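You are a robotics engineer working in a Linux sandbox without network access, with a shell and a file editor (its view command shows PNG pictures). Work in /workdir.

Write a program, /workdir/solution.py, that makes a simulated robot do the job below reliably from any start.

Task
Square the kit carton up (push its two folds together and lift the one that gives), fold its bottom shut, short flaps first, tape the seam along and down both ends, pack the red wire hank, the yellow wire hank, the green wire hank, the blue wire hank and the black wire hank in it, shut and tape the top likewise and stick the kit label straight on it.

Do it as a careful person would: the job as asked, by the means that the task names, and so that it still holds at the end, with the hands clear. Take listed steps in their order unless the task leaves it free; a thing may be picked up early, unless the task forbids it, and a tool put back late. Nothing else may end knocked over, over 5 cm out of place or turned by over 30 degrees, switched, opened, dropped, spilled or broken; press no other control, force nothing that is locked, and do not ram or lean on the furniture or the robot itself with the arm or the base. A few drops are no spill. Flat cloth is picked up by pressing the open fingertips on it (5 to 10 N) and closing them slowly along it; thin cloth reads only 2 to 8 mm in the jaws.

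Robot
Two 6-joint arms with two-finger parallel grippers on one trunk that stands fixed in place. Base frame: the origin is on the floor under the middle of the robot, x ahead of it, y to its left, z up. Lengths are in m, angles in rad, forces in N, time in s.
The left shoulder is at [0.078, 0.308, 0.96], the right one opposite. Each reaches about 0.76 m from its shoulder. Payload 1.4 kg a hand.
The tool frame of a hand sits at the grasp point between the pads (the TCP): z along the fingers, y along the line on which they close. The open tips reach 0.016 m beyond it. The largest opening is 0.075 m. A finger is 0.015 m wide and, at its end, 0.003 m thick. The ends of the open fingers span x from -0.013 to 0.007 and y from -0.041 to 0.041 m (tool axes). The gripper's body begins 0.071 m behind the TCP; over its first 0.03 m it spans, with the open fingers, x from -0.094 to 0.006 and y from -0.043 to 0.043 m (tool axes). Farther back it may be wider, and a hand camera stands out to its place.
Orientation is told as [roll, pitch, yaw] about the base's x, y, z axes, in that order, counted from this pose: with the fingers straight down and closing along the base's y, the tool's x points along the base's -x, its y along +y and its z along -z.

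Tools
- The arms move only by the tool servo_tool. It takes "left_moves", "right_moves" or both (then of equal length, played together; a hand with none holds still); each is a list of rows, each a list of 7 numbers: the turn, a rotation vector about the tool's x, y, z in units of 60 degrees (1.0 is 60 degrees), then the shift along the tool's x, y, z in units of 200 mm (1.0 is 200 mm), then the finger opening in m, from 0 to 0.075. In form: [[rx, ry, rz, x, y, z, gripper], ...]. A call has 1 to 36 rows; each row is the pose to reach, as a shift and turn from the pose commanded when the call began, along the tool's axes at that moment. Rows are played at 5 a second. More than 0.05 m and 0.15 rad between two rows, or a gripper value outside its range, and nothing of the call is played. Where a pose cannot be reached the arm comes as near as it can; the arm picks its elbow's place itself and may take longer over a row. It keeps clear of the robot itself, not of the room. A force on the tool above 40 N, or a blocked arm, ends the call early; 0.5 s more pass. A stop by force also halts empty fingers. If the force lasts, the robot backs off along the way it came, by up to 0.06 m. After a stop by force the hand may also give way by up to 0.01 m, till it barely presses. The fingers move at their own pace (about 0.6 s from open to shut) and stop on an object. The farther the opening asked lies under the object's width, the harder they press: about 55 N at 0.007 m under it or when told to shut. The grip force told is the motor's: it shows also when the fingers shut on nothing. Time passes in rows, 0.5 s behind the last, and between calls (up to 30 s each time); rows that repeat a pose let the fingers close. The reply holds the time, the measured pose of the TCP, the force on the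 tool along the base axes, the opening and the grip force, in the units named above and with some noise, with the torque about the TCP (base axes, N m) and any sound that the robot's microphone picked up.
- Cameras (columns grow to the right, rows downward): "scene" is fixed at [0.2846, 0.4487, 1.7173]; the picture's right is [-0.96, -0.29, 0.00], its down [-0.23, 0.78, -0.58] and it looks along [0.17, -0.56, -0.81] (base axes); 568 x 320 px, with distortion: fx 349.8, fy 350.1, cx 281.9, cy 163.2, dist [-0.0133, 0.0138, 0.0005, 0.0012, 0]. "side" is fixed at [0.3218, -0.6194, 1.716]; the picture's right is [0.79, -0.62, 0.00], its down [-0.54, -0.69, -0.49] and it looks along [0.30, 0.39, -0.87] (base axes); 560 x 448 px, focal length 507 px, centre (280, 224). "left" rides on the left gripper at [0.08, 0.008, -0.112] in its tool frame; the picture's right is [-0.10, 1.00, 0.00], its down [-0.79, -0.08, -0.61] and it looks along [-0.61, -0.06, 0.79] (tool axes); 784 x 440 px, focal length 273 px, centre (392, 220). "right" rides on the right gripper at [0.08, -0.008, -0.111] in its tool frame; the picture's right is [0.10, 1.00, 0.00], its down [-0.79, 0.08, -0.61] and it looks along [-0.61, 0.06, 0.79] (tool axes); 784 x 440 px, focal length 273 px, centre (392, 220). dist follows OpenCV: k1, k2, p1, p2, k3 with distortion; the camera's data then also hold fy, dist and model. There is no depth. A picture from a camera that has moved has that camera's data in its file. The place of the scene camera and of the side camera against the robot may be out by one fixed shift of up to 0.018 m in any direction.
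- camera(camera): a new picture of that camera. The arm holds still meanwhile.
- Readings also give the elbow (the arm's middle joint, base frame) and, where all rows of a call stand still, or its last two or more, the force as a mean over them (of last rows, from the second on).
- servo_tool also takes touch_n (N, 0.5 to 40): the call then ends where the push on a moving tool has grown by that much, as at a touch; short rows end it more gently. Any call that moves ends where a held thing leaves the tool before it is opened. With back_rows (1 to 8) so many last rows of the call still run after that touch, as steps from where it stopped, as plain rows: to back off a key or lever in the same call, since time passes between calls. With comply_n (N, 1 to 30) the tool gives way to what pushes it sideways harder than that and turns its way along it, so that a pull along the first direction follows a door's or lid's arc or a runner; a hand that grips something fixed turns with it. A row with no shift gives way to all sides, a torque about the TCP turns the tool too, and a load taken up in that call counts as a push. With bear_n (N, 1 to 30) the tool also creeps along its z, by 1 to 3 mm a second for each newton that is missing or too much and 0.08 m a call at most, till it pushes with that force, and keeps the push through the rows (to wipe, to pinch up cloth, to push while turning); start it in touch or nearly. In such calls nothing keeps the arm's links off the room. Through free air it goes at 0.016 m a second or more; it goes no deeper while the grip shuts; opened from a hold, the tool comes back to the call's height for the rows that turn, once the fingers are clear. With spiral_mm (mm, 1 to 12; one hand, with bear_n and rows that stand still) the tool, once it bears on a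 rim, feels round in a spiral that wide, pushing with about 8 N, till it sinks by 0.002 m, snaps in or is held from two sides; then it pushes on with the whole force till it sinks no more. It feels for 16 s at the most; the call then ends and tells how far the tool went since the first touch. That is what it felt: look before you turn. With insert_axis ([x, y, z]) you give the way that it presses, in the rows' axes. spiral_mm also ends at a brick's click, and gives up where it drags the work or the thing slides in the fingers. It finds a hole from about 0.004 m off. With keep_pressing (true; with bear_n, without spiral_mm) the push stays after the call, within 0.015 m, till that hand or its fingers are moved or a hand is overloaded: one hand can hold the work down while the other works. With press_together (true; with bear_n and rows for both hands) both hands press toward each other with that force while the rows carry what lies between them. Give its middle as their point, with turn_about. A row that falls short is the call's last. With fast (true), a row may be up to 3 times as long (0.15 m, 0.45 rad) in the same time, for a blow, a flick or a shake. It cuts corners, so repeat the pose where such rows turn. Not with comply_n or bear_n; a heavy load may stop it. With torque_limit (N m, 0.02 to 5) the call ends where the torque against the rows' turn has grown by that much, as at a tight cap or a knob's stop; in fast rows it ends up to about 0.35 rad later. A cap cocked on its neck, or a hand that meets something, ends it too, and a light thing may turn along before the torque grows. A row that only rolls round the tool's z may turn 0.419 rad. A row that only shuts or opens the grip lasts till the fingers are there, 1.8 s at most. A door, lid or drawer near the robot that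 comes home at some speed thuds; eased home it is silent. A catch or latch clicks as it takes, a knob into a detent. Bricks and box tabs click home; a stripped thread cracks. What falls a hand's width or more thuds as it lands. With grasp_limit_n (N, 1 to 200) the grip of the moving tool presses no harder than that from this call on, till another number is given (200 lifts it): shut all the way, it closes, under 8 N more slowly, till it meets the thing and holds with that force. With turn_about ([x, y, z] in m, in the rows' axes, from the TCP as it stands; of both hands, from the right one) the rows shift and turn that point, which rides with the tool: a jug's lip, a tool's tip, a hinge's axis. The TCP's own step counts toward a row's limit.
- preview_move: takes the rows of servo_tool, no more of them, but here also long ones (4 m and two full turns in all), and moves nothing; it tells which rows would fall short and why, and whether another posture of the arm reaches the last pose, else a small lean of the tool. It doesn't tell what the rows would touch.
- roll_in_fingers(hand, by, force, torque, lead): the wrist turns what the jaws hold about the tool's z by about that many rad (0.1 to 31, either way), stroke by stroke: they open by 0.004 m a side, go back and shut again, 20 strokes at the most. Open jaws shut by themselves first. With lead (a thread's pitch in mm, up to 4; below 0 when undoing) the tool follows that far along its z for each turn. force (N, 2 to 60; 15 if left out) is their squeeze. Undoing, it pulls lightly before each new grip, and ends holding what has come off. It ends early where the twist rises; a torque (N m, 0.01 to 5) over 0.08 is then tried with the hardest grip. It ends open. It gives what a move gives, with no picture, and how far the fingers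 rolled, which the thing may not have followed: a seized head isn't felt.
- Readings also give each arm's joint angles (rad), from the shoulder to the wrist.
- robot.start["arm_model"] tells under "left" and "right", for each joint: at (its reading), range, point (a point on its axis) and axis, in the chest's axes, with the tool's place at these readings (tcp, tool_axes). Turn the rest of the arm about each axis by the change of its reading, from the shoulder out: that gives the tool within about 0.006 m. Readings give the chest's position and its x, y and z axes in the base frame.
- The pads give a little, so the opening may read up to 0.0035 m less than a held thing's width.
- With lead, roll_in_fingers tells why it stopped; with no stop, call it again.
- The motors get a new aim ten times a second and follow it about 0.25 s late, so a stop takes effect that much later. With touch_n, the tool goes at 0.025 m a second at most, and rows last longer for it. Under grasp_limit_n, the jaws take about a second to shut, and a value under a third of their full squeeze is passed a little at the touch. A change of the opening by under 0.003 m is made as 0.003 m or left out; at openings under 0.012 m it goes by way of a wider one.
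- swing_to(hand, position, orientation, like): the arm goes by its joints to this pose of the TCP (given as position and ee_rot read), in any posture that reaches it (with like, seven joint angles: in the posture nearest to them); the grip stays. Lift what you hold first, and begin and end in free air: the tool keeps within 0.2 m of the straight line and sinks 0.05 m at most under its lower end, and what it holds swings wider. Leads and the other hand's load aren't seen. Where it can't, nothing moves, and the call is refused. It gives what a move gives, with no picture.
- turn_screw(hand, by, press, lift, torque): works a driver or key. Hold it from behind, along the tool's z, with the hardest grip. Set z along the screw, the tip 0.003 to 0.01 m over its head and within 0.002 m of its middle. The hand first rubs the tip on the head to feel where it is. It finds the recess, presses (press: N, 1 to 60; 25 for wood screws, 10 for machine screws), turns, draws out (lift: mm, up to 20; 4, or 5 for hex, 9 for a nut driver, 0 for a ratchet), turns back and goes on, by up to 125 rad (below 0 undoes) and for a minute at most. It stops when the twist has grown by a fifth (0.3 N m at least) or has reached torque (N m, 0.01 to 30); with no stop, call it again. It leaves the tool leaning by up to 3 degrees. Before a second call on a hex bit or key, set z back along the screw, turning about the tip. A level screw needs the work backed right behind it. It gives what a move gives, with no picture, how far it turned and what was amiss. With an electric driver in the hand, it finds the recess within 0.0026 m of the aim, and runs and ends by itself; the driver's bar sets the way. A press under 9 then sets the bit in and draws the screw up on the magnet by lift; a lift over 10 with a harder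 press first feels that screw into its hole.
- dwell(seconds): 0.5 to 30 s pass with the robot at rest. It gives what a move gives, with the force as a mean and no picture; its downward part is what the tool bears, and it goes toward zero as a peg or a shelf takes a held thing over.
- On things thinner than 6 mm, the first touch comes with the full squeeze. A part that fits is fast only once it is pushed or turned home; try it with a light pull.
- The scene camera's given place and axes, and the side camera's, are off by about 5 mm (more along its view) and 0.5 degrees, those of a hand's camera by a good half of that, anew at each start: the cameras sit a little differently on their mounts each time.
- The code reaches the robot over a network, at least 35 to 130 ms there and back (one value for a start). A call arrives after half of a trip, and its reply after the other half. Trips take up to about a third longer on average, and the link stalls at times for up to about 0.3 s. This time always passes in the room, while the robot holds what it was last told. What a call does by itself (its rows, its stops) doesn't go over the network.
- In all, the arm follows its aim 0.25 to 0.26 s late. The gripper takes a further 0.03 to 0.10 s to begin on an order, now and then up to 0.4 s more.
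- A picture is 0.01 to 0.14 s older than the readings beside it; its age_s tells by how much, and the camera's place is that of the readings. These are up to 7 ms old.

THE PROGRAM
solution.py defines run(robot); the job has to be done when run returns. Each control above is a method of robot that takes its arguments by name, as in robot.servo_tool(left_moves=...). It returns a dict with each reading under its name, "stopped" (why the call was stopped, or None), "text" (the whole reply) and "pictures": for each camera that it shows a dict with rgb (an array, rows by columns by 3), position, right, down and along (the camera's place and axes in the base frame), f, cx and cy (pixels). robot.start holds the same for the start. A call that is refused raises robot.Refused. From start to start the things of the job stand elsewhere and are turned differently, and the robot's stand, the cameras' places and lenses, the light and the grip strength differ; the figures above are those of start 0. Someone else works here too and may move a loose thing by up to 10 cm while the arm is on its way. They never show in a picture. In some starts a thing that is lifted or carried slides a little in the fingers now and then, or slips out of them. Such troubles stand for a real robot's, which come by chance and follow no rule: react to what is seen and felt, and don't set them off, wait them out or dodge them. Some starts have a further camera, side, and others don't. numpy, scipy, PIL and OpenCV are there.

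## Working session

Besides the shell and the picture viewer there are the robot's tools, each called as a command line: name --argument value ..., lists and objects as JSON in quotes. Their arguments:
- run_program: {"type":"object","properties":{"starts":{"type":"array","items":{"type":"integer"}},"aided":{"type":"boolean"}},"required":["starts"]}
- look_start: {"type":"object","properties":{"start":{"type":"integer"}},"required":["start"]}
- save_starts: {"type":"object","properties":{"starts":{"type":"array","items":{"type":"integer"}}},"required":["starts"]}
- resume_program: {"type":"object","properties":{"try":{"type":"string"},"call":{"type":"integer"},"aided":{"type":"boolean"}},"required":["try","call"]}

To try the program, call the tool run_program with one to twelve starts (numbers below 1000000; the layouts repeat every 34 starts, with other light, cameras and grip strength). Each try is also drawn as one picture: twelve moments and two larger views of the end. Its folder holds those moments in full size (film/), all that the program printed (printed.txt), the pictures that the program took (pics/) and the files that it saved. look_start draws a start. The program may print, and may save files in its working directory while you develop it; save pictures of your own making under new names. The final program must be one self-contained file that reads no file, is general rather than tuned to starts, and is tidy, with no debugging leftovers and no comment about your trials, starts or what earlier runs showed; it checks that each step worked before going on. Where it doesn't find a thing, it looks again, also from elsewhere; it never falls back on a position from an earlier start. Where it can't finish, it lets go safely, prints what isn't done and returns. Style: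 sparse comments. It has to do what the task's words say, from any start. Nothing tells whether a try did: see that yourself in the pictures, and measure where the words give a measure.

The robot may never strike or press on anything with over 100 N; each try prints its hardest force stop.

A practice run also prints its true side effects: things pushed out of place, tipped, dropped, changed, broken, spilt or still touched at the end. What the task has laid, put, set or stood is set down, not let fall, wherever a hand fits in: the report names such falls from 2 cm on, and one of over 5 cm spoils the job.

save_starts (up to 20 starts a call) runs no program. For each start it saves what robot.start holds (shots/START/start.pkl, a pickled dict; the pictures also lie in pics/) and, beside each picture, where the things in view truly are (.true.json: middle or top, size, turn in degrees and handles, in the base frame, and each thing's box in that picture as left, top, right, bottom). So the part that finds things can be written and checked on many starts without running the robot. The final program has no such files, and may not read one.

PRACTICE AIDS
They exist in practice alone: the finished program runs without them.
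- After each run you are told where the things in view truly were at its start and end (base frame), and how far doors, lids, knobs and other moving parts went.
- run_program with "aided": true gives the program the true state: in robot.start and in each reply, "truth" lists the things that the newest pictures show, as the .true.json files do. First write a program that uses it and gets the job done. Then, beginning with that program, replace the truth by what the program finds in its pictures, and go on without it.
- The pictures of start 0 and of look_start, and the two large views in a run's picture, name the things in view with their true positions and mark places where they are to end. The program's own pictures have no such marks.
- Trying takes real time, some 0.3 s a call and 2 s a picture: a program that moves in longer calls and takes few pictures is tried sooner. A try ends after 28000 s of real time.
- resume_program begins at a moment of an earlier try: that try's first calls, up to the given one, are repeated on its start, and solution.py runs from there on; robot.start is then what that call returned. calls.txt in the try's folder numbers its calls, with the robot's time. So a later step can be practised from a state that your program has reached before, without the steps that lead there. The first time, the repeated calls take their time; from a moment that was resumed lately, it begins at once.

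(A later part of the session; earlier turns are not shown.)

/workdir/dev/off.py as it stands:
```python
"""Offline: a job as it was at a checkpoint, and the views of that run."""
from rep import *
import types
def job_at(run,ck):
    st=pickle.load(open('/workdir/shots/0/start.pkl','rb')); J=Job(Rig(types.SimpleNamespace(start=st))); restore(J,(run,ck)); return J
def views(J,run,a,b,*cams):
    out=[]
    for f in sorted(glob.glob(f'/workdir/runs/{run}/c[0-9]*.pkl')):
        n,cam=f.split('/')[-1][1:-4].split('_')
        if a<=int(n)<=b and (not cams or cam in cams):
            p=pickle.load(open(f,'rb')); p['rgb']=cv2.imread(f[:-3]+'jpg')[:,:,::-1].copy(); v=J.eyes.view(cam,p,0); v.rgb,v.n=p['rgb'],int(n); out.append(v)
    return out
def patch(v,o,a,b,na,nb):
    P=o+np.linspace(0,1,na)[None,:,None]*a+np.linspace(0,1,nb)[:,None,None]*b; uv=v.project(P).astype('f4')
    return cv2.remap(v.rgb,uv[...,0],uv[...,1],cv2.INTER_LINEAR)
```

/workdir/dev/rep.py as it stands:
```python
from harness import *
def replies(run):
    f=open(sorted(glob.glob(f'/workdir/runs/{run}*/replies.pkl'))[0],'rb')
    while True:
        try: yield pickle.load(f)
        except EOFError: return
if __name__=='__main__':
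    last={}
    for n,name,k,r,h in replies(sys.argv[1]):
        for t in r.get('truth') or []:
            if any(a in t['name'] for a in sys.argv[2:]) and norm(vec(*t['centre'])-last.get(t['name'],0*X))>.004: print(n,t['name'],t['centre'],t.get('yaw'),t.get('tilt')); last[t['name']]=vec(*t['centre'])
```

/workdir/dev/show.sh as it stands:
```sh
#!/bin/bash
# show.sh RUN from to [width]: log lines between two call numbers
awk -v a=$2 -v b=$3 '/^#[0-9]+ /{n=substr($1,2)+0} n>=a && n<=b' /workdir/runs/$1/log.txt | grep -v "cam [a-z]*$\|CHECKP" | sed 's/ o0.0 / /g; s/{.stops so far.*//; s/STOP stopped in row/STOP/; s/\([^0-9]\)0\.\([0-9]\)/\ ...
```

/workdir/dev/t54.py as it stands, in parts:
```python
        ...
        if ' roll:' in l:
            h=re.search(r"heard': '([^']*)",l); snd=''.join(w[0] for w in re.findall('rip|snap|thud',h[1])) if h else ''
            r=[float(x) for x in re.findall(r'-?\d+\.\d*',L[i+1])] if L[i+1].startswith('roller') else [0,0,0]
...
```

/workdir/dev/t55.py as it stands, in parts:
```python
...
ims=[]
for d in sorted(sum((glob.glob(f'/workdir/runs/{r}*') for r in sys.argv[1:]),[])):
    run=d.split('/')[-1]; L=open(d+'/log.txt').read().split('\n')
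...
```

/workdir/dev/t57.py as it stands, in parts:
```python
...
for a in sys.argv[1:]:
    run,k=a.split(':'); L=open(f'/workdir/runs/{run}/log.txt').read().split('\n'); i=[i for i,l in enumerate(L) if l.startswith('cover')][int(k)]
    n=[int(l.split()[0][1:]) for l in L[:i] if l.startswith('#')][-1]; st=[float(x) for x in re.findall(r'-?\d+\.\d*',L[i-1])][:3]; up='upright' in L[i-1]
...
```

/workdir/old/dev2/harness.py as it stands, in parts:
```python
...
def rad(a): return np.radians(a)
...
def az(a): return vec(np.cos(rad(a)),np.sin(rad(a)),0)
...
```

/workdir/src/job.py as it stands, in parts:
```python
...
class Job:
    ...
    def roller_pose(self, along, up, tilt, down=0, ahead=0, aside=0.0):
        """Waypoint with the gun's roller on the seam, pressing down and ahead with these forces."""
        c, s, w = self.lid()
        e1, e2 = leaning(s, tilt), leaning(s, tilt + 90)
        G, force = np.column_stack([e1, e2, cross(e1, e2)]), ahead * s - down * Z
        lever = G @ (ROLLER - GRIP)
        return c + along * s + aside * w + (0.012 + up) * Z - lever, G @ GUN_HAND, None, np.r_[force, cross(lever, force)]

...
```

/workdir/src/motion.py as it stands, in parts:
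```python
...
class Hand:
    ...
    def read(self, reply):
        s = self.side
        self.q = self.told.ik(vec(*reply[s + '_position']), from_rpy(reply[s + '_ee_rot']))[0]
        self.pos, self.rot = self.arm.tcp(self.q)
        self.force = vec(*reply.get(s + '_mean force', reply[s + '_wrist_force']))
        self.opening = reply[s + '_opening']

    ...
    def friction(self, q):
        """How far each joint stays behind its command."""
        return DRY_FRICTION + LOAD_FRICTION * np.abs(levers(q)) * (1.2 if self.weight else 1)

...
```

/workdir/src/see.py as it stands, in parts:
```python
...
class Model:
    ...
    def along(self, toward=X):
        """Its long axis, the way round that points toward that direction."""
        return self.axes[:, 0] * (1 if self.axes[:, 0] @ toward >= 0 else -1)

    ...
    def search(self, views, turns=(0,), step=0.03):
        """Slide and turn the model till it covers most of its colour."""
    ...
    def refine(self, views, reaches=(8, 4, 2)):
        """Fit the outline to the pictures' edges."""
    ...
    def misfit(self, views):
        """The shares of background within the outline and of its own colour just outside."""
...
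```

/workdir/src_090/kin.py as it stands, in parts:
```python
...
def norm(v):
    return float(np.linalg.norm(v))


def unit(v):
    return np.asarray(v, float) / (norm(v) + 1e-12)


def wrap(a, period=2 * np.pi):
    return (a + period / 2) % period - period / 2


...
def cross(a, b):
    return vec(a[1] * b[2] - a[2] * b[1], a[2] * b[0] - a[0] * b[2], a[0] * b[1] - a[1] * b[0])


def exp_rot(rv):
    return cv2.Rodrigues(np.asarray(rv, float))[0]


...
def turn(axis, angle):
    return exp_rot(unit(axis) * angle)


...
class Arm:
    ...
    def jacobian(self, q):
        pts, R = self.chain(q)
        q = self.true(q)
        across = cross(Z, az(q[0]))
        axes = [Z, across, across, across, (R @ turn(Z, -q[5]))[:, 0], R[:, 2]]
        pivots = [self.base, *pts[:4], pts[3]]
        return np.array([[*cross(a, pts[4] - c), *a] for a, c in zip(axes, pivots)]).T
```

```bash
cd /workdir; sed -n 420,570p src/see.py; cd dev; ./show.sh 091_start0 245 275 150
```

```text
        self.rig = rig
        self.fixed = [name for name in rig.robot.start['pictures'] if name not in SIDES]
        self.fix, self.tint, self.hanks, self.views = {}, {}, {}, {}
        self.carton = self.gun = self.label = None
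        self.front, self.side, self.board = 0, 1, []

    def shoot(self, name):
        lag = BACKLASH * np.sign(getattr(self.rig, name).slack) if name in SIDES else 0
        return name, self.rig.call('camera', camera=name)['pictures'][name], lag

    def view(self, name, picture, lag):
        return View(name, picture, self.tint.get(name), lag).place(self.fix[name])

    def look(self, *names):
        self.views = {name: self.view(*self.shoot(name)) for name in names or self.fix}
        return list(self.views.values())

    def sight_hanks(self, views, radius):
        sightings = []
        for colour in COLOURS:
            found = [(view, colour, uv, p) for view in views for uv, p in view.hanks(colour)]
            if found:
                found = [found[i] for i in agreed([f[3] for f in found], radius)]
                weights = [(view.f[0] / norm(p - view.at)) ** 2 for view, _, _, p in found]
                self.hanks[colour] = np.average([f[3] for f in found], 0, weights)
                sightings += [f[:3] for f in found]
        return sightings

    def adjust(self, views, sightings, models, reach):
        """Fit the cameras' mounts, the joints' offsets and the things' places to all views at once."""
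        blocks = [(HAND_SPREAD if name in SIDES else FIXED_SPREAD, 0 * fix, fix) for name, fix in self.fix.items()]
        blocks += [(vec(0.1, 0.1, 0.002), at_height(p, HANK_Z), p) for p in self.hanks.values()]
        blocks += [(np.r_[0.1, 0.1, 1, m.spread], m.state.copy(), m.state) for m in models]
        fringe = np.full(len(self.fix), 0.5)
        blocks += [(0 * fringe + 0.4, fringe.copy(), fringe)]
        spread, prior, now = (np.concatenate(column) for column in zip(*blocks))
        edges = [[(view, *m.outline(view, reach)) for view in views] for m in models]
        placed = {}

        def misses(x):
            for (_, _, values), new in zip(blocks, np.split(prior + x * spread, np.cumsum([len(b[0]) for b in blocks]))):
                values[:] = new
            for view in views:
                if not np.array_equal(placed.get(view), self.fix[view.name]):
                    placed[view] = self.fix[view.name].copy()
                    view.place(placed[view])
            pixels = [view.project(self.hanks[colour]) - uv for view, colour, uv in sightings]
            for m, seen in zip(models, edges):
                corners, inset = np.vstack(m.parts(m.state)), dict(zip(self.fix, fringe))
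                pixels += [0.4 * (edge_misses(corners, *e) - inset[e[0].name]) for e in seen]
            return np.concatenate([np.zeros(1), *pixels]) / 0.6
        return float(np.percentile(fit(misses, (now - prior) / spread, 0.5 * reach + 0.5)[1], 85))

    def find_flat(self, views):
        start = peak(blur(votes(views, 'card', TABLE + 0.008) - votes(views, 'tape', TABLE + 0.008), 14))
        return Carton('lying', start, 0, walls=2, give=(0.5, 0.1, 0.1)).search(views, rad([0, 45, 90, 135]))

    def face_flat(self, views, flat):
        """Of the upper layer's two panels the short one lies at the low fold; a slot parts their flaps."""
        def slot(offset):
            spots = np.array([[(offset + a, side * b, 0.009) for side in (-1, 1) for b in np.linspace(0.052, 0.104, 9)]
                              for a in np.linspace(-0.012, 0.012, 25)]) @ flat.axes.T + flat.origin
            depths = []
            for view in views:
                uv = view.project(spots)
                values = view.sample(view.bright, uv)
                clear = view.sample(view.masks['card'], uv)[[0, -1]].all(0) & view.inside(uv).all(0)
                if clear.sum() > 4:
                    profile = values[:, clear].mean(1)
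                    depths.append(1 - profile.min() / np.median(profile))
            return np.mean(depths) if depths else 0
        if slot(0.03) > slot(-0.03):
            flat.state[2] += np.pi
        flat.state[2] = wrap(flat.state[2])

    def find_gun(self, views):
        start = peak(blur(votes(views, 'tape', TABLE + 0.045), 9))
        return Gun(*start[:2], 0).search(views, rad(np.arange(0, 360, 45)), 0.02).refine(views)

    def find_label(self, views):
        slate, white = votes(views, 'slate', LABEL_Z), votes(views, 'white', LABEL_Z)
        feeder = peak(blur(slate, 8))
        start = peak((blur(white, 4) - blur(white, 12)) * near(feeder, 0.11))
        label = Label(*start[:2], heading(feeder - start)).search(views, rad([0, -40, 40]), 0.012).refine(views)
        if label.axes[:, 0] @ (feeder - label.origin) < 0:
            label.state[2] += np.pi
        return label

    def fixtures(self):
        return self.gun.blocks() + self.label.blocks() + TRUNK + self.board

    def hank_blocks(self, but=None):
        return [block(p, TABLE + 0.026, radius=0.026) for colour, p in self.hanks.items() if colour != but]

    def blocks(self, but):
        return self.hank_blocks(but) + self.carton.blocks() + self.fixtures()

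    def map_table(self, views):
        """Its front and left edges, and the line behind the carton up to which it is free."""
        free = sum(view.plain().astype(int) for view in views) >= 4
        xs, ys = GRID[:, 0, 0], GRID[0, :, 1]
        self.front = np.percentile(xs[free[:, (ys > -0.4) & (ys < 0.2)].argmax(0)], 25) - 0.018
        self.side = np.percentile(ys[::-1][free[(xs > self.front + 0.03) & (xs < 0.6), ::-1].argmax(1)], 75) + 0.018
        self.board = []
        cells = GRID + TABLE * Z
        known = (clearance(cells, self.hank_blocks() + self.fixtures()) < 0.05) | (clearance(cells, self.carton.blocks()) < 0.02)
        taken = morph(~free & ~known, cv2.MORPH_OPEN, 2) & (GRID[..., 0] > self.front + 0.25)
        taken[-1] = True
        feet = np.c_[xs[taken.argmax(0)], ys + 0.17][np.abs(ys + 0.17) < 0.15]
        back, angle = max((np.percentile(feet @ (1, np.tan(a)), 10), a) for a in rad(np.arange(-20, 21, 4)))
        self.board = [block(vec(back + 0.012, -0.17, 0) + 0.15 * az(angle), TABLE + 0.1, az(angle), (0.15, 0.25))]

    def borne_out(self, model, views, most=None):
        misfit = model.misfit(views)
        print(type(model).__name__, getattr(model, 'rest', ''), model.state[:2].round(3), np.degrees(model.state[2:]).round(), model.support, np.round(misfit, 2))
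        return model.support > model.least and max(misfit) < (most or model.most)

    def see_carton(self, guess, turns=(0,), most=None):
        """Fit the carton as it is expected; True if the pictures bear that out."""
        views, self.carton = self.look(), guess
        found = copy(guess).search(views, turns).refine(views)
        if not self.borne_out(found, views, most):
            return False
        self.carton = found
        return True

    def find_carton(self, shapes):
        """Seek it all over the table, in each of these shapes."""
        views, found = self.look(), []
        for shape in map(copy, shapes):
            z = (TABLE + shape.blocks()[0][1]) / 2
            start = peak(blur(votes(views, 'card', z) - votes(views, 'tape', z), 14) * (clearance(GRID + TABLE * Z, self.board) > 0))
            shape.state = np.r_[start[:2], shape.state[2:]]
            found.append(shape.search(views, rad([0, 45, 90, 135, 180, 225, 270, 315])).refine(views))
        best = min(found, key=lambda shape: sum(shape.misfit(views)))
        if not self.borne_out(best, views):
            return False
        self.carton = best
        return True

    def see_fixture(self, name, find):
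        """Fit the gun or the label anew: near where it was, else anywhere."""
        views = self.look()
        found = copy(getattr(self, name)).search(views, step=0.015).refine(views)
        if not self.borne_out(found, views):
            found = find(views)
            if not self.borne_out(found, views):
                return False
        setattr(self, name, found)
        return True

Carton inverted [ .463 -.174] [-9 89 90 86 90 84] 129 [.06 .09]
== seal
#246 take_gun:576  R[.598 -.633 .892] F[4 -3 3] o.075 e[4 -2 -4][0 -1 0]
#247 take_gun:577  R[.593 -.631 .882] F[-2 3 -5] o.075 e[-1 0 -14][0 1 0]
#248 take_gun:577  R[.596 -.633 .905] F[5 -3 -3] o.075 e[2 -2 9][-1 -1 0]
Gun  [ .669 -.561] [29] 41 [.08 .16]
gun moved [ .009 -.003 -.077]
#253 take_gun:586  R[.598 -.631 .827] F[-3 0 3] o.075 e[0 -2 1][0 0 -1]
#254 take_gun:588  R[.589 -.624 .765] F[-11 6 8] o.075 e[-9 4 -1][2 2 -1]
#255 take_gun:589  R[.597 -.626 .767] F[-7 4 6] e[-1 3 1][2 -1 -1]
#257 take_gun:593  R[.606 -.628 1.003] F[-2 2 -6] e[8 1 37][-2 -4 0]
#258 take_gun:594  R[.53 -.183 1.135] F[16 -5 1] e[0 -1 5][0 -1 0]
slid 12.909
#261 tape:648  R[.568 -.188 1.05 ] F[-16 5 -9] e[0 0 -2][1 1 0]
#262 brace:646  L[.41 -.17 .909] F[-1 1 14] e[7 -2 -6][0 0 2]
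#263 roll:640  R[.55 -.184 1.054] F[16 -3 -4] e[0 1 2][1 1 -1]  | C[.475, -.103, .856] yaw173.0 tilt90
roller [ .108  .005 -.064]
#264 roll:640  R[.501 -.181 1.128] F[14 -6 2] e[1 -1 3][0 0 0]  | RBF=93 RW=91 C[.47, -.103, .856] yaw173.0 tilt90
roller [ .092 -.004  .016]
#265 roll:640  R[.459 -.173 1.113] F[6 -3 6] e[-5 0 2][1 2 -1]  | FBF=90
roller [ .049 -.001  .001]
#266 roll:640  R[.425 -.17 1.108] F[8 -4 6] e[1 -3 1][0 1 -1]
roller [ .028 -.004 -0   ]
#267 tape:657  L[.401 -.101 .91 ] F[1 -0 16] e[-5 2 -6][0 0 -1]  | FTF=1 KBF=53 C[.47, -.101, .856] yaw173.0 tilt90
#268 roll:640  R[.339 -.152 1.097] F[5 -4 7] e[-6 1 2][1 2 0]
roller [-.037  .004 -.002]
#269 roll:640  R[.268 -.142 1.08 ] F[4 -4 6] e[-3 1 -1][1 2 0]
roller [-.083  .004 -.004]
#270 roll:640  R[.201 -.134 1.068] F[3 -4 -3] e[-7 1 -6][1 4 1]
roller [-.145  .002 -.012]
#271 brace:646  L[.399 -.101 .909] F[-1 4 14] e[-7 1 -6][0 1 -1]
#272 roll:640  R[.22 -.14 1.029] F[-6 1 2] e[-4 -2 -3][0 1 -1]  | RW=93
roller [-.119 -.008 -.047]
#273 roll:640  R[.225 -.138 .986] F[-4 -5 4] e[1 -3 -8][-1 3 -1]
roller [-.118 -.008 -.092]
#274 roll:640  R[.254 -.133 1.024] F[-12 4 -7] e[-5 4 6][1 0 2]  | C[.472, -.093, .856] yaw179.0 tilt90
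roller [-.118  .015 -.072]
#275 tape:669  R[.259 -.143 1.139] F[-3 6 -11] e[-3 -1 2][0 -1 1]
```

```bash
cd /workdir/dev; python - <<'E'
from rep import *
for s in (0,17,18,24,35,43,44,49,55,56,59,66):
    log={int(l.split()[0][1:]):l.split()[2] for l in open(f'/workdir/runs/091_start{s}/log.txt') if l.startswith('#') and len(l.split())>2}
    o=''
    for n,name,k,r,H in replies(f'091_start{s}'):
        if log.get(n)=='take_gun:589':
            h=H['right']; z=h['rot'][:,2]; zc=h['R'][:,2]
            o+=f" | {h['pos'].round(3)} lean{np.degrees(np.arccos(-z[2])):.1f}/{np.degrees(np.arccos(-zc[2])):.1f} roll{np.degrees(h['rot'][2,1]):.1f}"
    print(s,o[:150])
E
cat dry.py; cat dd.sh; cat world.py
```

```text
0  | [ 0.597 -0.626  0.767] lean51.6/50.6 roll-13.4
17  | [ 0.488 -0.641  0.762] lean39.9/40.0 roll-0.2 | [ 0.491 -0.641  0.762] lean40.0/40.0 roll0.4
18  | [ 0.474 -0.648  0.761] lean39.4/40.0 roll0.0 | [ 0.473 -0.653  0.762] lean39.6/40.0 roll0.2
24  | [ 0.479 -0.571  0.763] lean39.7/40.0 roll0.4 | [ 0.484 -0.57   0.762] lean40.0/40.0 roll-0.1
35  | [ 0.409 -0.502  0.765] lean40.0/40.0 roll-0.2 | [ 0.411 -0.502  0.766] lean40.0/40.0 roll-0.4 | [ 0.417 -0.503  0.765] lean40.1/40.0 roll-0.8
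43  | [ 0.433 -0.472  0.764] lean39.6/40.0 roll0.3 | [ 0.436 -0.472  0.764] lean39.9/40.0 roll0.4 | [ 0.441 -0.474  0.764] lean39.6/40.0 roll0.3 | [ 0.44
44  | [ 0.404 -0.523  0.765] lean40.2/40.0 roll-0.1
49  | [ 0.365 -0.6    0.765] lean40.5/40.0 roll-0.4 | [ 0.368 -0.606  0.763] lean40.0/40.0 roll-0.3
55  | [ 0.49  -0.496  0.763] lean39.8/40.0 roll0.0 | [ 0.496 -0.505  0.762] lean39.7/40.0 roll0.1 | [ 0.498 -0.509  0.764] lean40.0/40.0 roll0.1
56  | [ 0.493 -0.552  0.765] lean39.5/40.0 roll-0.0 | [ 0.491 -0.532  0.764] lean39.6/40.0 roll-0.1 | [ 0.494 -0.513  0.765] lean39.9/40.0 roll0.4
59  | [ 0.442 -0.462  0.764] lean39.7/40.0 roll0.2 | [ 0.447 -0.467  0.764] lean40.0/40.0 roll-0.3
66  | [ 0.476 -0.697  0.757] lean40.1/40.0 roll-0.2 | [ 0.487 -0.696  0.758] lean39.4/40.0 roll0.2 | [ 0.491 -0.705  0.757] lean40.2/40.0 roll-0.4 | [ 0.
"""Ideal robot and eyes: reach of all steps in each layout."""
from world import *
import io,contextlib
ALL=['plan','clear_hanks','square_up','stand_up','fold_short','fold_long','seal','tip_over','set_upright','pack','fold_short','fold_long','seal','stick_label','finish']
def dry(s,steps=ALL):
    J=world(s); rig,E=J.rig,J.eyes; log=[]
    for h in rig.hands: h.p,h.R=J.home(h)[:2]; h.pos,h.rot=h.p,h.R
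    def play(plans,**k):
        for h in plans:
            h.q=h.goal; h.pos,h.rot=h.p,h.R; g0=h.g; h.g=plans[h][-1][1]; w=where()
            if g0!=h.g: h.opening=h.g or (.05 if any(n in w for n in('hank','put_in')) else .0217 if 'gun' in w else 0)
            if h.side=='left' and 'squeeze' in w:
                c,u=E.carton.origin,E.carton.axes[:,0]; h.pos=h.pos-u*max(0,(tip_of(h)-c)@u+.172)
        return True
    old=rig.move
    def move(paths,**k):
        w=where(1)
        for h,path in paths.items():
            p,R=h.p,h.R
            for b in path if k.get('step')!=.045 else path[-1:]:
                p,R=p if b[0] is None else b[0],R if b[1] is None else b[1]; Re=h.arm.eased(p,R)
                g=h.g if b[2] is None else b[2]; fx=E.label.blocks()[:1]+E.fixtures()[-1:]+([] if 'gun' in w or h.weight else E.gun.blocks())
                log.append((w,h.side,h.arm.ik(p,Re)[1],np.degrees(norm(log_rot(R.T@Re))),p,room(p,Re,g,TRUNK),1 if 'label' in w else room(p,Re,g,fx)))
        return old(paths,**k)
    rig.play,rig.move,rig.settle,rig.call=play,move,lambda *a,**k:None,lambda *a,**k:{}
    def see_carton(g,*a,**k): E.carton=copy(g); return True
    J.tape_shows=lambda:J.fly({J.right:(lambda c,s,w:(c-.17*s-.04*w+.1*Z,facing(s,10),OPEN))(*J.lid()),J.left:J.gaze(J.left,J.lid()[0]+.06*J.lid()[2])}) or True; oldt=J.tape; J.tape=lambda:oldt() or True
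    E.see_carton=see_carton; E.see_hank=lambda *a:True; E.see_fixture=lambda *a:True; E.butt=lambda:0*X; E.look=lambda *a:[]
    E.borne_out=lambda *a:True; E.views={s_:types.SimpleNamespace(wire_end=lambda *a:[]) for s_ in SIDES}; Label.search=Label.refine=lambda s,*a,**k:s
    def draw(hand,c,height,old=J.draw_in): old(hand,c,height); E.hanks[c]=E.hanks[c]-.08*hand.arm.outward(E.hanks[c])
    J.shows_in_box=lambda c:True; J.draw_in=draw; err=''
    with contextlib.redirect_stdout(io.StringIO()):
        for st in steps:
            try: getattr(J,st)()
            except Failed as e: err=f'{st} {e} '+traceback.format_exc().split('job.py", line ')[-1].split('\n')[0]; break
    return J,log,err
if __name__=='__main__':
    for s in map(int,sys.argv[1:]) if sys.argv[1:] else range(34):
        J,log,err=dry(s); bad={}
        near_={}
        for w,h,m,e,p,b,f in log:
            if b<.012: near_['B'+w+h[0]]=min(near_.get('B'+w+h[0],99),round(b*1000))
            if f<.005: near_['F'+w+h[0]]=min(near_.get('F'+w+h[0],99),round(f*1000))
            if m<0 or e>16: k=w+h[0]; bad[k]=min(bad.get(k,(1,0)),(round(m*100),-round(e)))
        print(s,err,' '.join(f'{k}{v[0]}/{-v[1]}' for k,v in bad.items()),*[f'{k}={v}' for k,v in near_.items()])
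cd /workdir/dev; (python dry.py $(seq 0 16) > ../out/d1.txt 2>&1 & python dry.py $(seq 17 33) > ../out/d2.txt 2>&1; wait); cat ../out/d1.txt ../out/d2.txt | cut -c1-300 | grep -v "^[0-9]* *$" | tail -40
"""Offline: a job with true places and rough table edges for each layout."""
from geo import *
from lay import things
import types
def world(s):
    f=f'/workdir/out/world{s}.pkl'; st=pickle.load(open(f'/workdir/shots/{s}/start.pkl','rb'))
    job=Job(Rig(types.SimpleNamespace(start=st))); E=job.eyes; E.fix={n:np.zeros(15 if n in SIDES else 6) for n in [*SIDES,*E.fixed]}; th=things(s); g=lambda n:[t for t in th if t['name']==n or n in('gun','hank') and n in t['name']]
    if g('kit carton'): t=g('kit carton')[0]; a=rad(t['yaw']); E.carton=flat_at(vec(*t['centre'])+.0715*az(a),a)
    else: E.carton=flat_at(vec(.42,-.2,0),rad(-173))
    if g('gun'): t=g('gun')[0]; a=rad(t['yaw']); E.gun=Gun(*(vec(*t['centre'])+.0345*az(a)+.008*cross(Z,az(a)))[:2],a)
    else:
        fg=f'/workdir/out/gun{s}.pkl'
        if not os.path.exists(fg): pickle.dump(E.find_gun([E.view(k,p,0) for k,p in st['pictures'].items()]).state,open(fg,'wb'))
        E.gun=Gun(*pickle.load(open(fg,'rb')))
    t=g('kit label')[0]; E.label=Label(*t['centre'][:2],rad(t['yaw']+90))
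    E.hanks={c:at_height(t['centre'],HANK_Z) for c,t in zip(COLOURS,g('hank'))}
    if not os.path.exists(f):
        E.map_table([E.view(k,p,0) for k,p in st['pictures'].items()]*4); pickle.dump((E.front,E.side,E.board),open(f,'wb'))
    E.front,E.side,E.board=pickle.load(open(f,'rb'))
    return job
if __name__=='__main__':
    for s in range(34):
        E=world(s).eyes; print(s,np.round([E.front,E.side],2),E.gun.state.round(2),end='; ')
```

```bash
cd /workdir/dev; cat > t60.py <<'E'
from off import *
import io,contextlib
for s in (0,17,18,24,35,43,44,49,55,56,59,66):
    run=f'091_start{s}'; L=open(f'/workdir/runs/{run}/log.txt').read().split('\n')
    cks=[int(L[i-1].split()[1]) for i,l in enumerate(L) if l.startswith('== seal')]
    R={r[0]:r for r in replies(run)}
    for ck in cks:
        J=job_at(run,ck); old=J.eyes.carton
        i=[i for i,l in enumerate(L) if l.startswith('slid') and int(L[i-1].split()[0][1:])>ck][0]; n=int(L[i-1].split()[0][1:])
        v=views(J,run,n,n+1); tr=[t for t in R[n+1][3]['truth'] if 'inside top' in t['name']][0]; tc=vec(*tr['centre']); a=rad(tr['yaw'])
        def err(m):
            s_=m.along(); d=(m.origin-tc)*1000; return f'{d@s_:3.0f} {d@cross(Z,s_):3.0f} {np.degrees(wrap(m.state[2]-a,np.pi)):4.1f}'
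        f=copy(old).search(v[:1],step=.012).refine(v[:1]); 
        g=[t for t in R[n+1][3]['truth'] if 'gun' in t['name']]; o=''
        if g:
            h=R[n+1][4]['right']; G=h['rot']@GUN_HAND.T; c=h['pos']-G@GRIP+G@vec(-.0345,-.008,.029); d=(c-vec(*g[0]['centre']))*1000; o=f'gun {d@old.along():3.0f} {d@cross(Z,old.along()):3.0f} {d[2]:3.0f}'
        print(s,ck,'old',err(old),'| right',err(f),f.support,np.round(f.misfit(v[:1]),2),np.degrees(f.state[[5,7]]).round(),'|',o)
E
python t60.py
```

```text
Traceback (most recent call last):
  File "/workdir/dev/t60.py", line 10, in <module>
    v=views(J,run,n,n+1); tr=[t for t in R[n+1][3]['truth'] if 'inside top' in t['name']][0]; tc=vec(*tr['centre']); a=rad(tr['yaw'])
                             ~~~~~~~~~~~~~~~~~~~~~~~~~~~~~~~~~~~~~~~~~~~~~~~~~~~~~~~~~~~~^^^
IndexError: list index out of range
```

```bash
cd /workdir/dev; python - <<'E'
import re
s=open('t60.py').read()
s=s.replace("tr=[t for t in R[n+1][3]['truth'] if 'inside top' in t['name']][0]; tc=vec(*tr['centre']); a=rad(tr['yaw'])",
"tr=[t for m in range(n+2) if m in R for t in R[m][3].get('truth') or [] if t['name']=='kit carton'][-1]; a=rad(tr['yaw']); tc=vec(*tr['centre']); tc=min((tc+k*.0715*cross(Z,az(a)) for k in (1,-1)),key=lambda p:norm(p-old.origin))")
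open('t60.py','w').write(s)
E
python t60.py
```

```text
0 245 old  -6  -1 -1.7 | right  -6  -2  0.3 16 [0.   0.07] [86. 86.] | gun  -5  -2   4
17 193 old  -3  -0 -1.6 | right  -2  -3  1.3 19 [0.   0.11] [89. 87.] | gun   3   2   1
17 437 old   1  -2 -0.9 | right   2  -3  1.6 18 [0.   0.17] [85. 91.] | gun   4   1  -1
18 190 old  -3   3 -1.3 | right  -1  -6  0.2 17 [0.   0.14] [87. 85.] | gun   2   2   0
18 431 old  -5   0 -1.7 | right  -4  -2  1.4 22 [0.   0.05] [87. 86.] | gun   1   0   1
24 185 old  -1   2 -2.4 | right  -2  -2  1.3 26 [0.   0.06] [91. 82.] | gun   3   1   3
24 434 old  -1   1 -2.9 | right  -0  -1  0.8 23 [0.   0.01] [90. 86.] | gun   4   1  -2
35 154 old  -0   2 -2.6 | right  -3  -3  1.7 32 [0.03 0.03] [94. 85.] | gun   4  -3   2
35 386 old   3   1 -2.5 | right   1  -2  1.5 24 [0.01 0.04] [84. 91.] | gun   4  -3   2
43 153 old  -1  -3 -1.6 | right  -2  -5  1.7 28 [0.   0.06] [90. 79.] | gun   2   1  -1
43 504 old  -2  -4 -0.9 | right  -2  -4  1.9 24 [0.   0.06] [88. 85.] | gun   2  -1  -3
44 297 old  -1   2 -2.0 | right  -2   1  1.0 24 [0.02 0.01] [91. 90.] | gun   3   3   2
49 169 old  -1   2 -1.5 | right  -2  -3  0.0 21 [0.   0.07] [87. 84.] | gun   7   4  -4
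49 402 old  -1   1 -1.8 | right  -2  -1  0.8 27 [0.   0.03] [85. 91.] | gun   7   4  -4
55 135 old  -5   2  0.0 | right  -3  -5  1.7 25 [0.   0.04] [89. 90.] | gun   1  -8   2
56 162 old  -5   2 -1.0 | right  -4   0  1.1 21 [0.   0.03] [88. 88.] | gun  -3   1   6
59 151 old  -6  -2 -2.4 | right  -4  -5  1.3 32 [0.   0.02] [89. 84.] | gun  -1  -3  -2
59 390 old  -3  -2 -1.9 | right  -2  -5  1.1 33 [0.   0.03] [87. 92.] | gun   0  -3  -2
66 206 old  -1   2 -2.4 | right  -1  -3  1.3 27 [0.01 0.05] [92. 79.] | gun   2   7   2
66 491 old  -4  -2 -1.4 | right  -4  -4  2.3 24 [0.   0.05] [85. 89.] | gun   1   7   3
```

```bash
cd /workdir/dev; ./show.sh 091_start55 136 168 150 | grep -v "^#1[34][0-9] take_gun"; ./show.sh 091_start66 508 527 150
```

```text
Gun  [ .586 -.471] [360] 40 [.03 .2 ]
gun moved [-.003 -.004 -.022]
slid 16.308
#152 tape:648  R[.536 -.046 1.046] F[-17 1 -10] e[0 2 -6][0 1 0]
#153 tape:649  R[.535 -.048 1.055] F[-1 2 -10] e[0 0 4][0 0 0]
#154 tape:649  R[.535 -.049 1.052] F[19 2 2] e[0 -1 0][0 0 0]
#155 brace:646  L[.384 -.076 .91 ] F[-6 4 13] e[8 3 -6][0 0 2]
#156 roll:640  R[.518 -.049 1.054] F[21 2 0] e[0 1 2][0 0 -1]
roller [ .113  .001 -.064]
#157 roll:640  R[.47 -.06 1.126] F[15 -1 3] e[2 -2 1][0 0 -1] <rip>  | RW=90 C[.422, .005, .856] yaw-170.0 tilt90
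roller [ .092 -.002  .014]
#158 roll:640  R[.432 -.063 1.111] F[12 -1 6] e[0 -1 1][0 1 -1] <rip>  | FBF=90
roller [ .056 -.001 -.001]
#159 roll:640  R[.408 -.067 1.103] F[15 3 3] e[16 1 -4][0 -3 -2]
roller [ .054 -.006 -.001]
#160 tape:657  L[.352 -.01 .912] F[-0 -1 14] e[-5 2 -4][0 1 -1] <rip, rip>  | C[.415, .007, .856] yaw-171.0 tilt90
#161 roll:640  R[.308 -.078 1.095] F[7 -4 7] e[-1 -2 -1][0 1 -1] <rip, rip>
roller [-.03   .001 -.003]
#162 roll:640  R[.236 -.088 1.079] F[4 -3 6] e[0 -1 -2][0 1 -1] <rip, rip>
roller [-.078  0    -.004]
#163 roll:640  R[.166 -.096 1.071] F[4 -3 0] e[-7 0 -3][0 3 1] <rip>
roller [-.143  .009 -.008]
#164 brace:646  L[.349 -.011 .912] F[0 0 15] e[-7 1 -4][0 2 -1]  | RBF=95
#165 roll:640  R[.189 -.101 1.026] F[-6 2 1] e[0 -3 -7][-1 2 -1] <snap, rip>
roller [-.119 -.008 -.052]
#166 roll:640  R[.188 -.097 .986] F[-4 -7 2] e[0 -3 -8][-2 2 -1]  | C[.414, .01, .856] yaw-169.0 tilt90
roller [-.118 -.007 -.091]
#167 roll:640  R[.217 -.083 1.024] F[-13 1 -9] e[-6 3 6][1 0 2] <snap>  | C[.416, .015, .856] yaw-166.0 tilt90
roller [-.116  .017 -.071]
#168 tape:669  R[.225 -.091 1.138] F[-6 4 -10] e[-2 1 1][0 -1 1]
#509 tape:648  R[.613 -.237 .979] F[-17 4 -7] e[0 0 -5][1 1 0]
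#510 tape:649  R[.613 -.237 .979] F[14 -4 -4] e[0 0 -4][0 1 0]
#511 tape:649  R[.614 -.237 .985] F[19 -7 -2] e[1 -1 1][0 -1 0]
#512 brace:646  L[.454 -.216 .84 ] F[-4 5 13] e[11 8 -8][0 -1 2]
#513 roll:640  R[.596 -.235 .983] F[18 -4 -4] e[1 0 -1][0 0 0]
roller [ .113 -0    -.067]
#514 roll:640  R[.546 -.228 1.059] F[14 -4 -0] e[0 0 2][1 0 0] <rip>
roller [.091 .003 .014]
#515 roll:640  R[.502 -.223 1.043] F[9 -2 5] e[-6 2 0][1 2 0] <rip>  | FTF=90
roller [ .045  .003 -.002]
#516 roll:640  R[.463 -.218 1.04 ] F[8 -2 4] e[-6 3 0][1 2 0] <rip>
roller [ .015  .002 -.002]
#517 tape:657  L[.448 -.152 .84 ] F[1 -1 14] e[-1 4 -7][0 0 0]
#518 roll:640  R[.383 -.209 1.027] F[7 -1 6] e[-6 3 -1][1 2 0] <rip, rip>
roller [-.036  .001 -.003]
#519 roll:640  R[.311 -.2 1.012] F[5 -1 5] e[-4 3 0][1 2 0] <rip>
roller [-.085 -0    -.004]
#520 roll:640  R[.246 -.191 1.006] F[5 -0 -1] e[-6 3 0][3 4 0] <rip>
roller [-.145  .005 -.007]
#521 brace:646  L[.446 -.155 .844] F[-1 1 2] e[-3 0 -3][-1 -1 -1] STOP 2 (left hand): blocked | LTF=94
#522 brace:647  L[.446 -.154 .842] F[1 -0 6] e[0 1 -2][0 0 0]
#523 roll:640  R[.27 -.201 .964] F[-9 -3 1] e[3 -2 0][0 1 -1]
roller [-.111 -.013 -.041]
#524 roll:640  R[.27 -.196 .925] F[-6 -4 2] e[2 -3 -1][-1 0 -1]  | C[.52, -.149, .787] yaw-2.0 tilt90
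roller [-.108 -.01  -.079]
#525 roll:640  R[.303 -.192 .951] F[-12 3 -6] e[-1 1 1][-1 -2 1] <snap, rip, snap>  | C[.522, -.148, .787] yaw-1.0 tilt90
roller [-.108  .005 -.074]
#526 tape:669  R[.305 -.195 1.073] F[-4 2 -8] e[-1 2 3][1 0 0]  | LTF=92
#527 let_go_of_lid:554  L[.465 -.032 .97 ] F[-0 -0 -4] e[0 -2 -1][1 0 0]
heard True 2
```

```bash
cd /workdir/dev; python - <<'E'
from off import *
for run,ck in (('091_start66',491),('091_start66',206),('091_start55',135),('091_start35',386),('091_start18',190)):
    J=job_at(run,ck); R=J.right; c,s,w=J.lid(); F=np.array([s,w,Z]); print(run,ck)
    for name,pose in (('far',(.112,-.066,17)),('lid',(0,0,35)),('near',(-.112,-.04,50)),('cut',(-.112,-.078,38))):
        p,rot,_,_=J.roller_pose(*pose); q,m=R.arm.ik(p,rot); Jm=R.arm.jacobian(q); lever=rot@GUN_HAND.T@(ROLLER-GRIP)
        Jr=F@(Jm[:3]+np.cross(Jm[3:].T,lever).T); C=Jr@np.diag(1/STIFFNESS)@Jr.T*1000
        R.weight=1; fr=R.friction(q)
        print(' ',name,'C_s',C[0].round(1),'C_z',C[2].round(1),'deadband s by joint',(Jr[0]*fr*1000).round(),'N to move',(fr*STIFFNESS/np.abs(Jr[0])).round(1))
E
```

```text
091_start66 491
  far C_s [15.3 -2.5  4.1] C_z [4.1 3.9 7. ] deadband s by joint [-1. -7. -7. -8.  1. -2.] N to move [ 3.6 18.4  4.3  0.7  8.2  1.5]
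  lid C_s [13.1 -3.5  6.7] C_z [6.7 3.2 8.4] deadband s by joint [-1. -3. -7. -8.  1. -2.] N to move [ 3.6 16.8  4.   0.8  3.3  1.6]
  near C_s [ 9.9 -4.2  7.3] C_z [7.3 2.3 9.9] deadband s by joint [-1. -1. -7. -7.  2. -2.] N to move [3.6 4.3 4.4 1.1 2.8 1.8]
  cut C_s [13.3 -3.7  7.1] C_z [7.1 3.  7.5] deadband s by joint [-1. -2. -8. -8.  1. -2.] N to move [3.6 5.1 3.5 0.8 4.  1.6]
091_start66 206
  far C_s [15.4 -2.5  4. ] C_z [4.  4.1 7.1] deadband s by joint [-1. -4. -6. -8.  2. -2.] N to move [ 2.5 27.6  4.7  0.7  2.6  1.5]
  lid C_s [13.2 -3.1  6.9] C_z [6.9 3.7 9.5] deadband s by joint [-1. -1. -6. -8.  3. -2.] N to move [ 2.5 37.7  5.   0.9  1.5  1.6]
  near C_s [ 9.6 -3.   8.1] C_z [ 8.1  4.1 14.3] deadband s by joint [-1. -1. -4. -7.  3. -2.] N to move [2.5 7.7 8.1 1.4 1.1 1.8]
  cut C_s [12.9 -2.4  8. ] C_z [ 8.   4.2 10.2] deadband s by joint [-1. -1. -6. -8.  3. -2.] N to move [2.5 7.3 5.  1.1 1.2 1.6]
091_start55 135
  far C_s [15.2 -2.5  3.9] C_z [3.9 4.1 7.2] deadband s by joint [-1. -4. -6. -8.  2. -2.] N to move [ 2.6 27.8  4.8  0.7  2.9  1.5]
  lid C_s [13.1 -3.2  6.8] C_z [6.8 3.6 9.4] deadband s by joint [-1. -1. -6. -8.  2. -2.] N to move [ 2.6 38.1  5.   0.9  1.7  1.6]
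  near C_s [ 9.8 -3.3  8.2] C_z [ 8.2  3.6 13.7] deadband s by joint [-1. -1. -4. -7.  3. -2.] N to move [2.6 7.4 7.4 1.3 1.2 1.8]
  cut C_s [13.  -2.7  7.9] C_z [7.9 3.9 9.8] deadband s by joint [-1. -1. -6. -8.  3. -2.] N to move [2.6 7.2 4.8 1.  1.3 1.6]
091_start35 386
  far C_s [15.2 -2.5  4.1] C_z [4.1 3.9 7.1] deadband s by joint [-1. -7. -7. -8.  1. -2.] N to move [ 3.7 19.1  4.4  0.6  8.7  1.5]
  lid C_s [13.  -3.5  6.6] C_z [6.6 3.2 8.4] deadband s by joint [-1. -3. -7. -8.  1. -2.] N to move [ 3.7 17.7  4.1  0.8  3.4  1.6]
  near C_s [ 9.9 -4.2  7.2] C_z [7.2 2.3 9.9] deadband s by joint [-1. -1. -7. -7.  1. -2.] N to move [3.7 4.4 4.4 1.  2.9 1.8]
  cut C_s [13.2 -3.7  7. ] C_z [7.  3.  7.5] deadband s by joint [-1. -2. -8. -8.  1. -2.] N to move [3.7 5.2 3.5 0.8 4.2 1.6]
091_start18 190
  far C_s [15.3 -2.5  4. ] C_z [4.  4.1 7.2] deadband s by joint [-1. -4. -6. -8.  2. -2.] N to move [ 2.5 27.4  4.8  0.7  2.7  1.5]
  lid C_s [13.2 -3.2  6.9] C_z [6.9 3.7 9.6] deadband s by joint [-1. -1. -6. -8.  3. -2.] N to move [ 2.5 37.1  5.   0.9  1.6  1.6]
  near C_s [ 9.8 -3.   8.2] C_z [ 8.2  4.  14.2] deadband s by joint [-1. -1. -4. -7.  3. -2.] N to move [2.5 7.7 7.6 1.4 1.1 1.8]
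  cut C_s [13.  -2.5  8. ] C_z [ 8.   4.1 10.1] deadband s by joint [-1. -1. -6. -8.  3. -2.] N to move [2.5 7.3 4.9 1.  1.3 1.6]
```

```bash
cd /workdir/dev; cat > t61.py <<'E'
from rep import *
# true roller place against the true box in each roll call: along,aside,up/tilt/yaw + sounds
for run in sorted(sum((glob.glob(f'/workdir/runs/{r}*') for r in sys.argv[1:]),[])):
    run=run.split('/')[-1]
    log={int(l.split()[0][1:]):l.split()[2] for l in open(f'/workdir/runs/{run}/log.txt') if l.startswith('#') and len(l.split())>2}
    o=''; hg=None; box=None
    for n,name,k,r,H in replies(run):
        tr=r.get('truth') or []; g=[t for t in tr if 'gun' in t['name']]; box=([t for t in tr if t['name']=='kit carton'] or [box])[0]
        if log.get(n,'').startswith('let_go_of') and o: print(run[1:].replace('_start','.'),o); o=''
        if not log.get(n,'').startswith('roll:'): continue
        snd=''.join(w[0] for w in re.findall('rip|snap|thud',str(r.get('heard',''))))
        if not g: o+=' ?'+snd; continue
        t=g[0]; h=H['right']; G=h['rot']@GUN_HAND.T; c=vec(*t['centre']); d=unit(c-vec(*t['handles'][0])); m=G@unit(vec(.0345+.0565,.017,0))
        G=exp_rot(cross(m,d))@G; ro=c+G@(ROLLER-vec(-.0345,-.008,.029)); a=rad(box['yaw']); s=az(a)*np.sign(np.cos(a)); w=cross(Z,s)
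        up=box['centre'][2]<.82; b=min((vec(*box['centre'])+k_*.0715*w for k_ in (1,-1)),key=lambda p:abs((p-ro)@w)); b[2]=TABLE+HIGH+.005+(0 if up else FLAP-.003)+.012
        x=(ro-b)*1000; o+=f' {x@s:.0f},{x@w:.0f},{x[2]:.0f}/{np.degrees(np.arctan2(G[:,0]@s,-G[2,0])):.0f}{snd}'
E
python - <<'E'
from rep import *
for n,name,k,r,H in replies('091_start66'):
    g=[t for t in r.get('truth') or [] if 'gun' in t['name']]
    if g: t=g[0]; print(t, (vec(*t['handles'][0])-vec(*t['centre']))@turn(Z,rad(t['yaw']))); break
E
python t61.py 091_start{17,18,24,35,43,49,55,56,59,66}
```

```text
{'name': 'red tape gun', 'centre': [0.524, -0.651, 0.769], 'size': [0.307, 0.125, 0.058], 'yaw': 24.0, 'tilt': 0, 'foot_top_z': [0.74, 0.798], 'handles': [[0.445, -0.705, 0.769]]} [-0.094 -0.017  0.   ]
91.17  111,-4,-61/18 92,-7,17/25r 45,-6,-0/25r 15,-3,-1/28r -37,2,-1/37rr -82,3,-2/46rr -144,2,-9/47r -120,-8,-51/48r -120,-6,-93/47 -122,21,-75/38s
91.17  116,-4,-61/18 88,7,20/25r 35,4,-1/24r 7,2,-2/27r -42,3,-3/36rr -89,4,-3/45rr -146,4,-8/46 -119,-15,-47/48 -118,-8,-86/48rsr -122,11,-77/37s
91.18  115,-5,-64/18 88,-5,14/26r 41,-5,-1/25r 18,-5,-1/28r -39,1,-2/37rr -88,0,-3/45r -149,2,-11/47r -120,-12,-42/50r -119,-10,-88/49r -122,11,-76/38s
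91.18  112,-5,-64/18 87,6,18/26r 37,-0,-1/25r 13,-1,-1/28r -42,3,-2/36rr -91,4,-4/44rr -149,5,-7/46 -120,-13,-46/48 -120,-8,-86/48rsr -121,14,-77/38s
91.24  111,-1,-64/17 90,-3,13/25r 48,-1,-1/26r 18,3,-1/29r -36,3,-2/37rr -83,5,-2/46rr -147,7,-12/46r -121,-4,-53/48r -122,0,-93/47r -121,24,-74/38s
91.24  113,-8,-63/18 87,4,15/26rsr 36,7,-1/24r 10,4,-1/28r -42,4,-3/36rr -87,7,-4/45r -145,9,-7/47r -120,-10,-49/48r -119,-3,-88/48rsr -123,20,-76/38rs
91.35  112,1,-68/17 92,1,14/25r 49,5,-0/25r 22,6,-0/28r -32,12,-1/37rr -80,12,-2/45rr -143,13,-10/47r -121,7,-51/48r -120,9,-90/47r -121,28,-74/38s
91.35  114,1,-63/18 93,5,11/26rsr 47,9,-2/25r 17,9,-2/28r -35,11,-2/37rr -82,8,-2/45rr -143,13,-7/47r -119,-5,-50/48r -119,2,-87/48rsr -121,27,-76/38r
91.35  114,6,-55/18 87,13,16/25r 37,10,-1/24r 12,7,-2/28r -40,7,-2/36rr -86,5,-3/45r -145,7,-8/46r -119,-6,-45/48r -118,-3,-83/48rsr -124,14,-76/37s
91.43  112,-7,-58/18 92,-11,17/26r 60,-22,-1/27 35,-22,-1/30 -37,9,-1/37srr -86,4,-3/45rr -148,1,-12/46r -119,-13,-47/49 -120,-9,-91/48r -122,17,-74/38s
91.43  112,1,-61/17 92,-10,15/26r 49,-14,-0/25 18,-6,-0/28sr -38,1,-1/37rr -85,3,-2/45r -146,7,-6/47r -121,-4,-45/49r -122,-5,-90/47r -121,21,-74/38s
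91.43  111,-3,-57/18 87,-2,18/25r 45,-7,-0/26rr 15,-5,-0/28r -37,-4,-1/37rr -84,-2,-3/45rr -145,4,-6/48r -120,-3,-39/50r -122,-11,-87/49 -124,9,-76/39s
91.43  113,-12,-65/16 105,-2,18/26rsr 108,-17,-11/27 110,-24,-31/24 128,-78,-41/24s 73,-118,-52/24 46,-109,-1/31 145,-86,-24/48 145,-78,-61/49 149,-62,-53/40
91.49  111,-2,-58/18 86,-5,20/25r 37,-5,-0/24r 10,-2,-1/28r -47,2,-1/36rr -92,6,-1/45rr -156,4,-9/46 -120,-6,-37/50r -121,-2,-83/49r -123,13,-75/38s
91.49  110,-6,-60/17r 84,4,23/26sr 32,-0,-1/23r 2,-2,-2/26r -48,2,-2/35rr -98,1,-4/43rr -151,5,-4/47 -121,-15,-41/49 -121,-9,-81/49rsr -124,7,-75/38s
91.55  113,13,-65/18 91,9,11/26r 55,10,-1/26r 63,7,2/35 -21,13,-2/38rr -66,12,-1/48rr -138,23,-11/48r -121,10,-58/47sr -120,11,-97/47 -124,38,-76/38s
91.55  116,7,-65/19 89,0,11/26r 49,3,-1/27r 28,1,-0/31r -32,8,-1/38rr -81,9,-1/46rr -141,5,-8/48r -120,-8,-51/48r -120,-4,-95/47r -120,17,-76/39
91.55  117,6,-72/19 89,10,11/26r 46,12,-0/26r 58,12,4/35 -33,9,-1/38rr -79,5,-2/46rr -138,6,-7/48r -121,-7,-56/47r -120,-3,-95/47 -122,20,-77/38
91.56  114,2,-70/18 91,-2,10/25r 54,1,-1/27r 25,2,-1/30r -29,5,-1/38rr -77,6,-2/46rr -143,5,-15/47r -120,-9,-56/48r -120,-3,-97/47 -121,23,-76/39
91.56  112,2,-66/18 94,2,9/26 55,2,-1/27r 27,2,-1/30r -26,2,-2/38rr -78,3,-3/46rr -140,7,-9/48r -120,-1,-52/48r -120,-7,-95/47r -123,15,-77/38
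91.56  116,6,-70/19 88,5,6/25 49,6,-1/26r 19,11,-1/29r -29,8,-1/38rr -77,6,-2/46rr -141,8,-12/47r -120,-9,-58/46r -120,-2,-97/46 -122,21,-77/39
91.59  113,-2,-66/18 89,2,12/26r 44,0,-0/26r 13,3,-0/28r -40,3,-1/37rr -85,6,-2/45r -149,7,-8/47r -120,-0,-44/49r -123,1,-88/48r -124,23,-75/37s
91.59  114,-1,-61/18r 91,7,15/26sr 40,9,-1/24r 14,8,-1/28r -39,6,-2/36rr -85,6,-3/45r -142,7,-5/47r -119,-9,-48/48r -120,-1,-89/48rsr -122,21,-77/37s
91.66  114,-6,-66/18 91,-8,15/26r 43,-6,-0/25rr 15,-2,-1/28r -39,-0,-1/37rr -82,3,-2/46r -145,6,-17/46r -120,-7,-54/48r -119,-2,-95/48 -120,23,-75/39
91.66  115,-2,-60/18 92,-4,16/26r 41,-8,-0/24r 10,-4,-1/27r -40,-2,-2/36rr -87,-3,-2/45r -149,-9,-10/45r -119,-10,-39/49r -119,-12,-86/49r -122,4,-75/38s
91.66  116,-10,-67/19 87,-2,12/26r 43,1,-1/26r 12,-1,-1/28r -38,-1,-2/37rr -87,-1,-3/45r -148,3,-8/46r -121,-17,-47/48 -122,-11,-84/49 -125,6,-79/39srs
91.66  113,-5,-58/18 94,-3,15/25r 44,-3,-1/24r 21,-5,-1/28r -38,-5,-2/37rr -83,1,-2/46rr -147,5,-9/46r -123,-14,-51/48 -122,-8,-82/49sr -126,9,-78/37s
```

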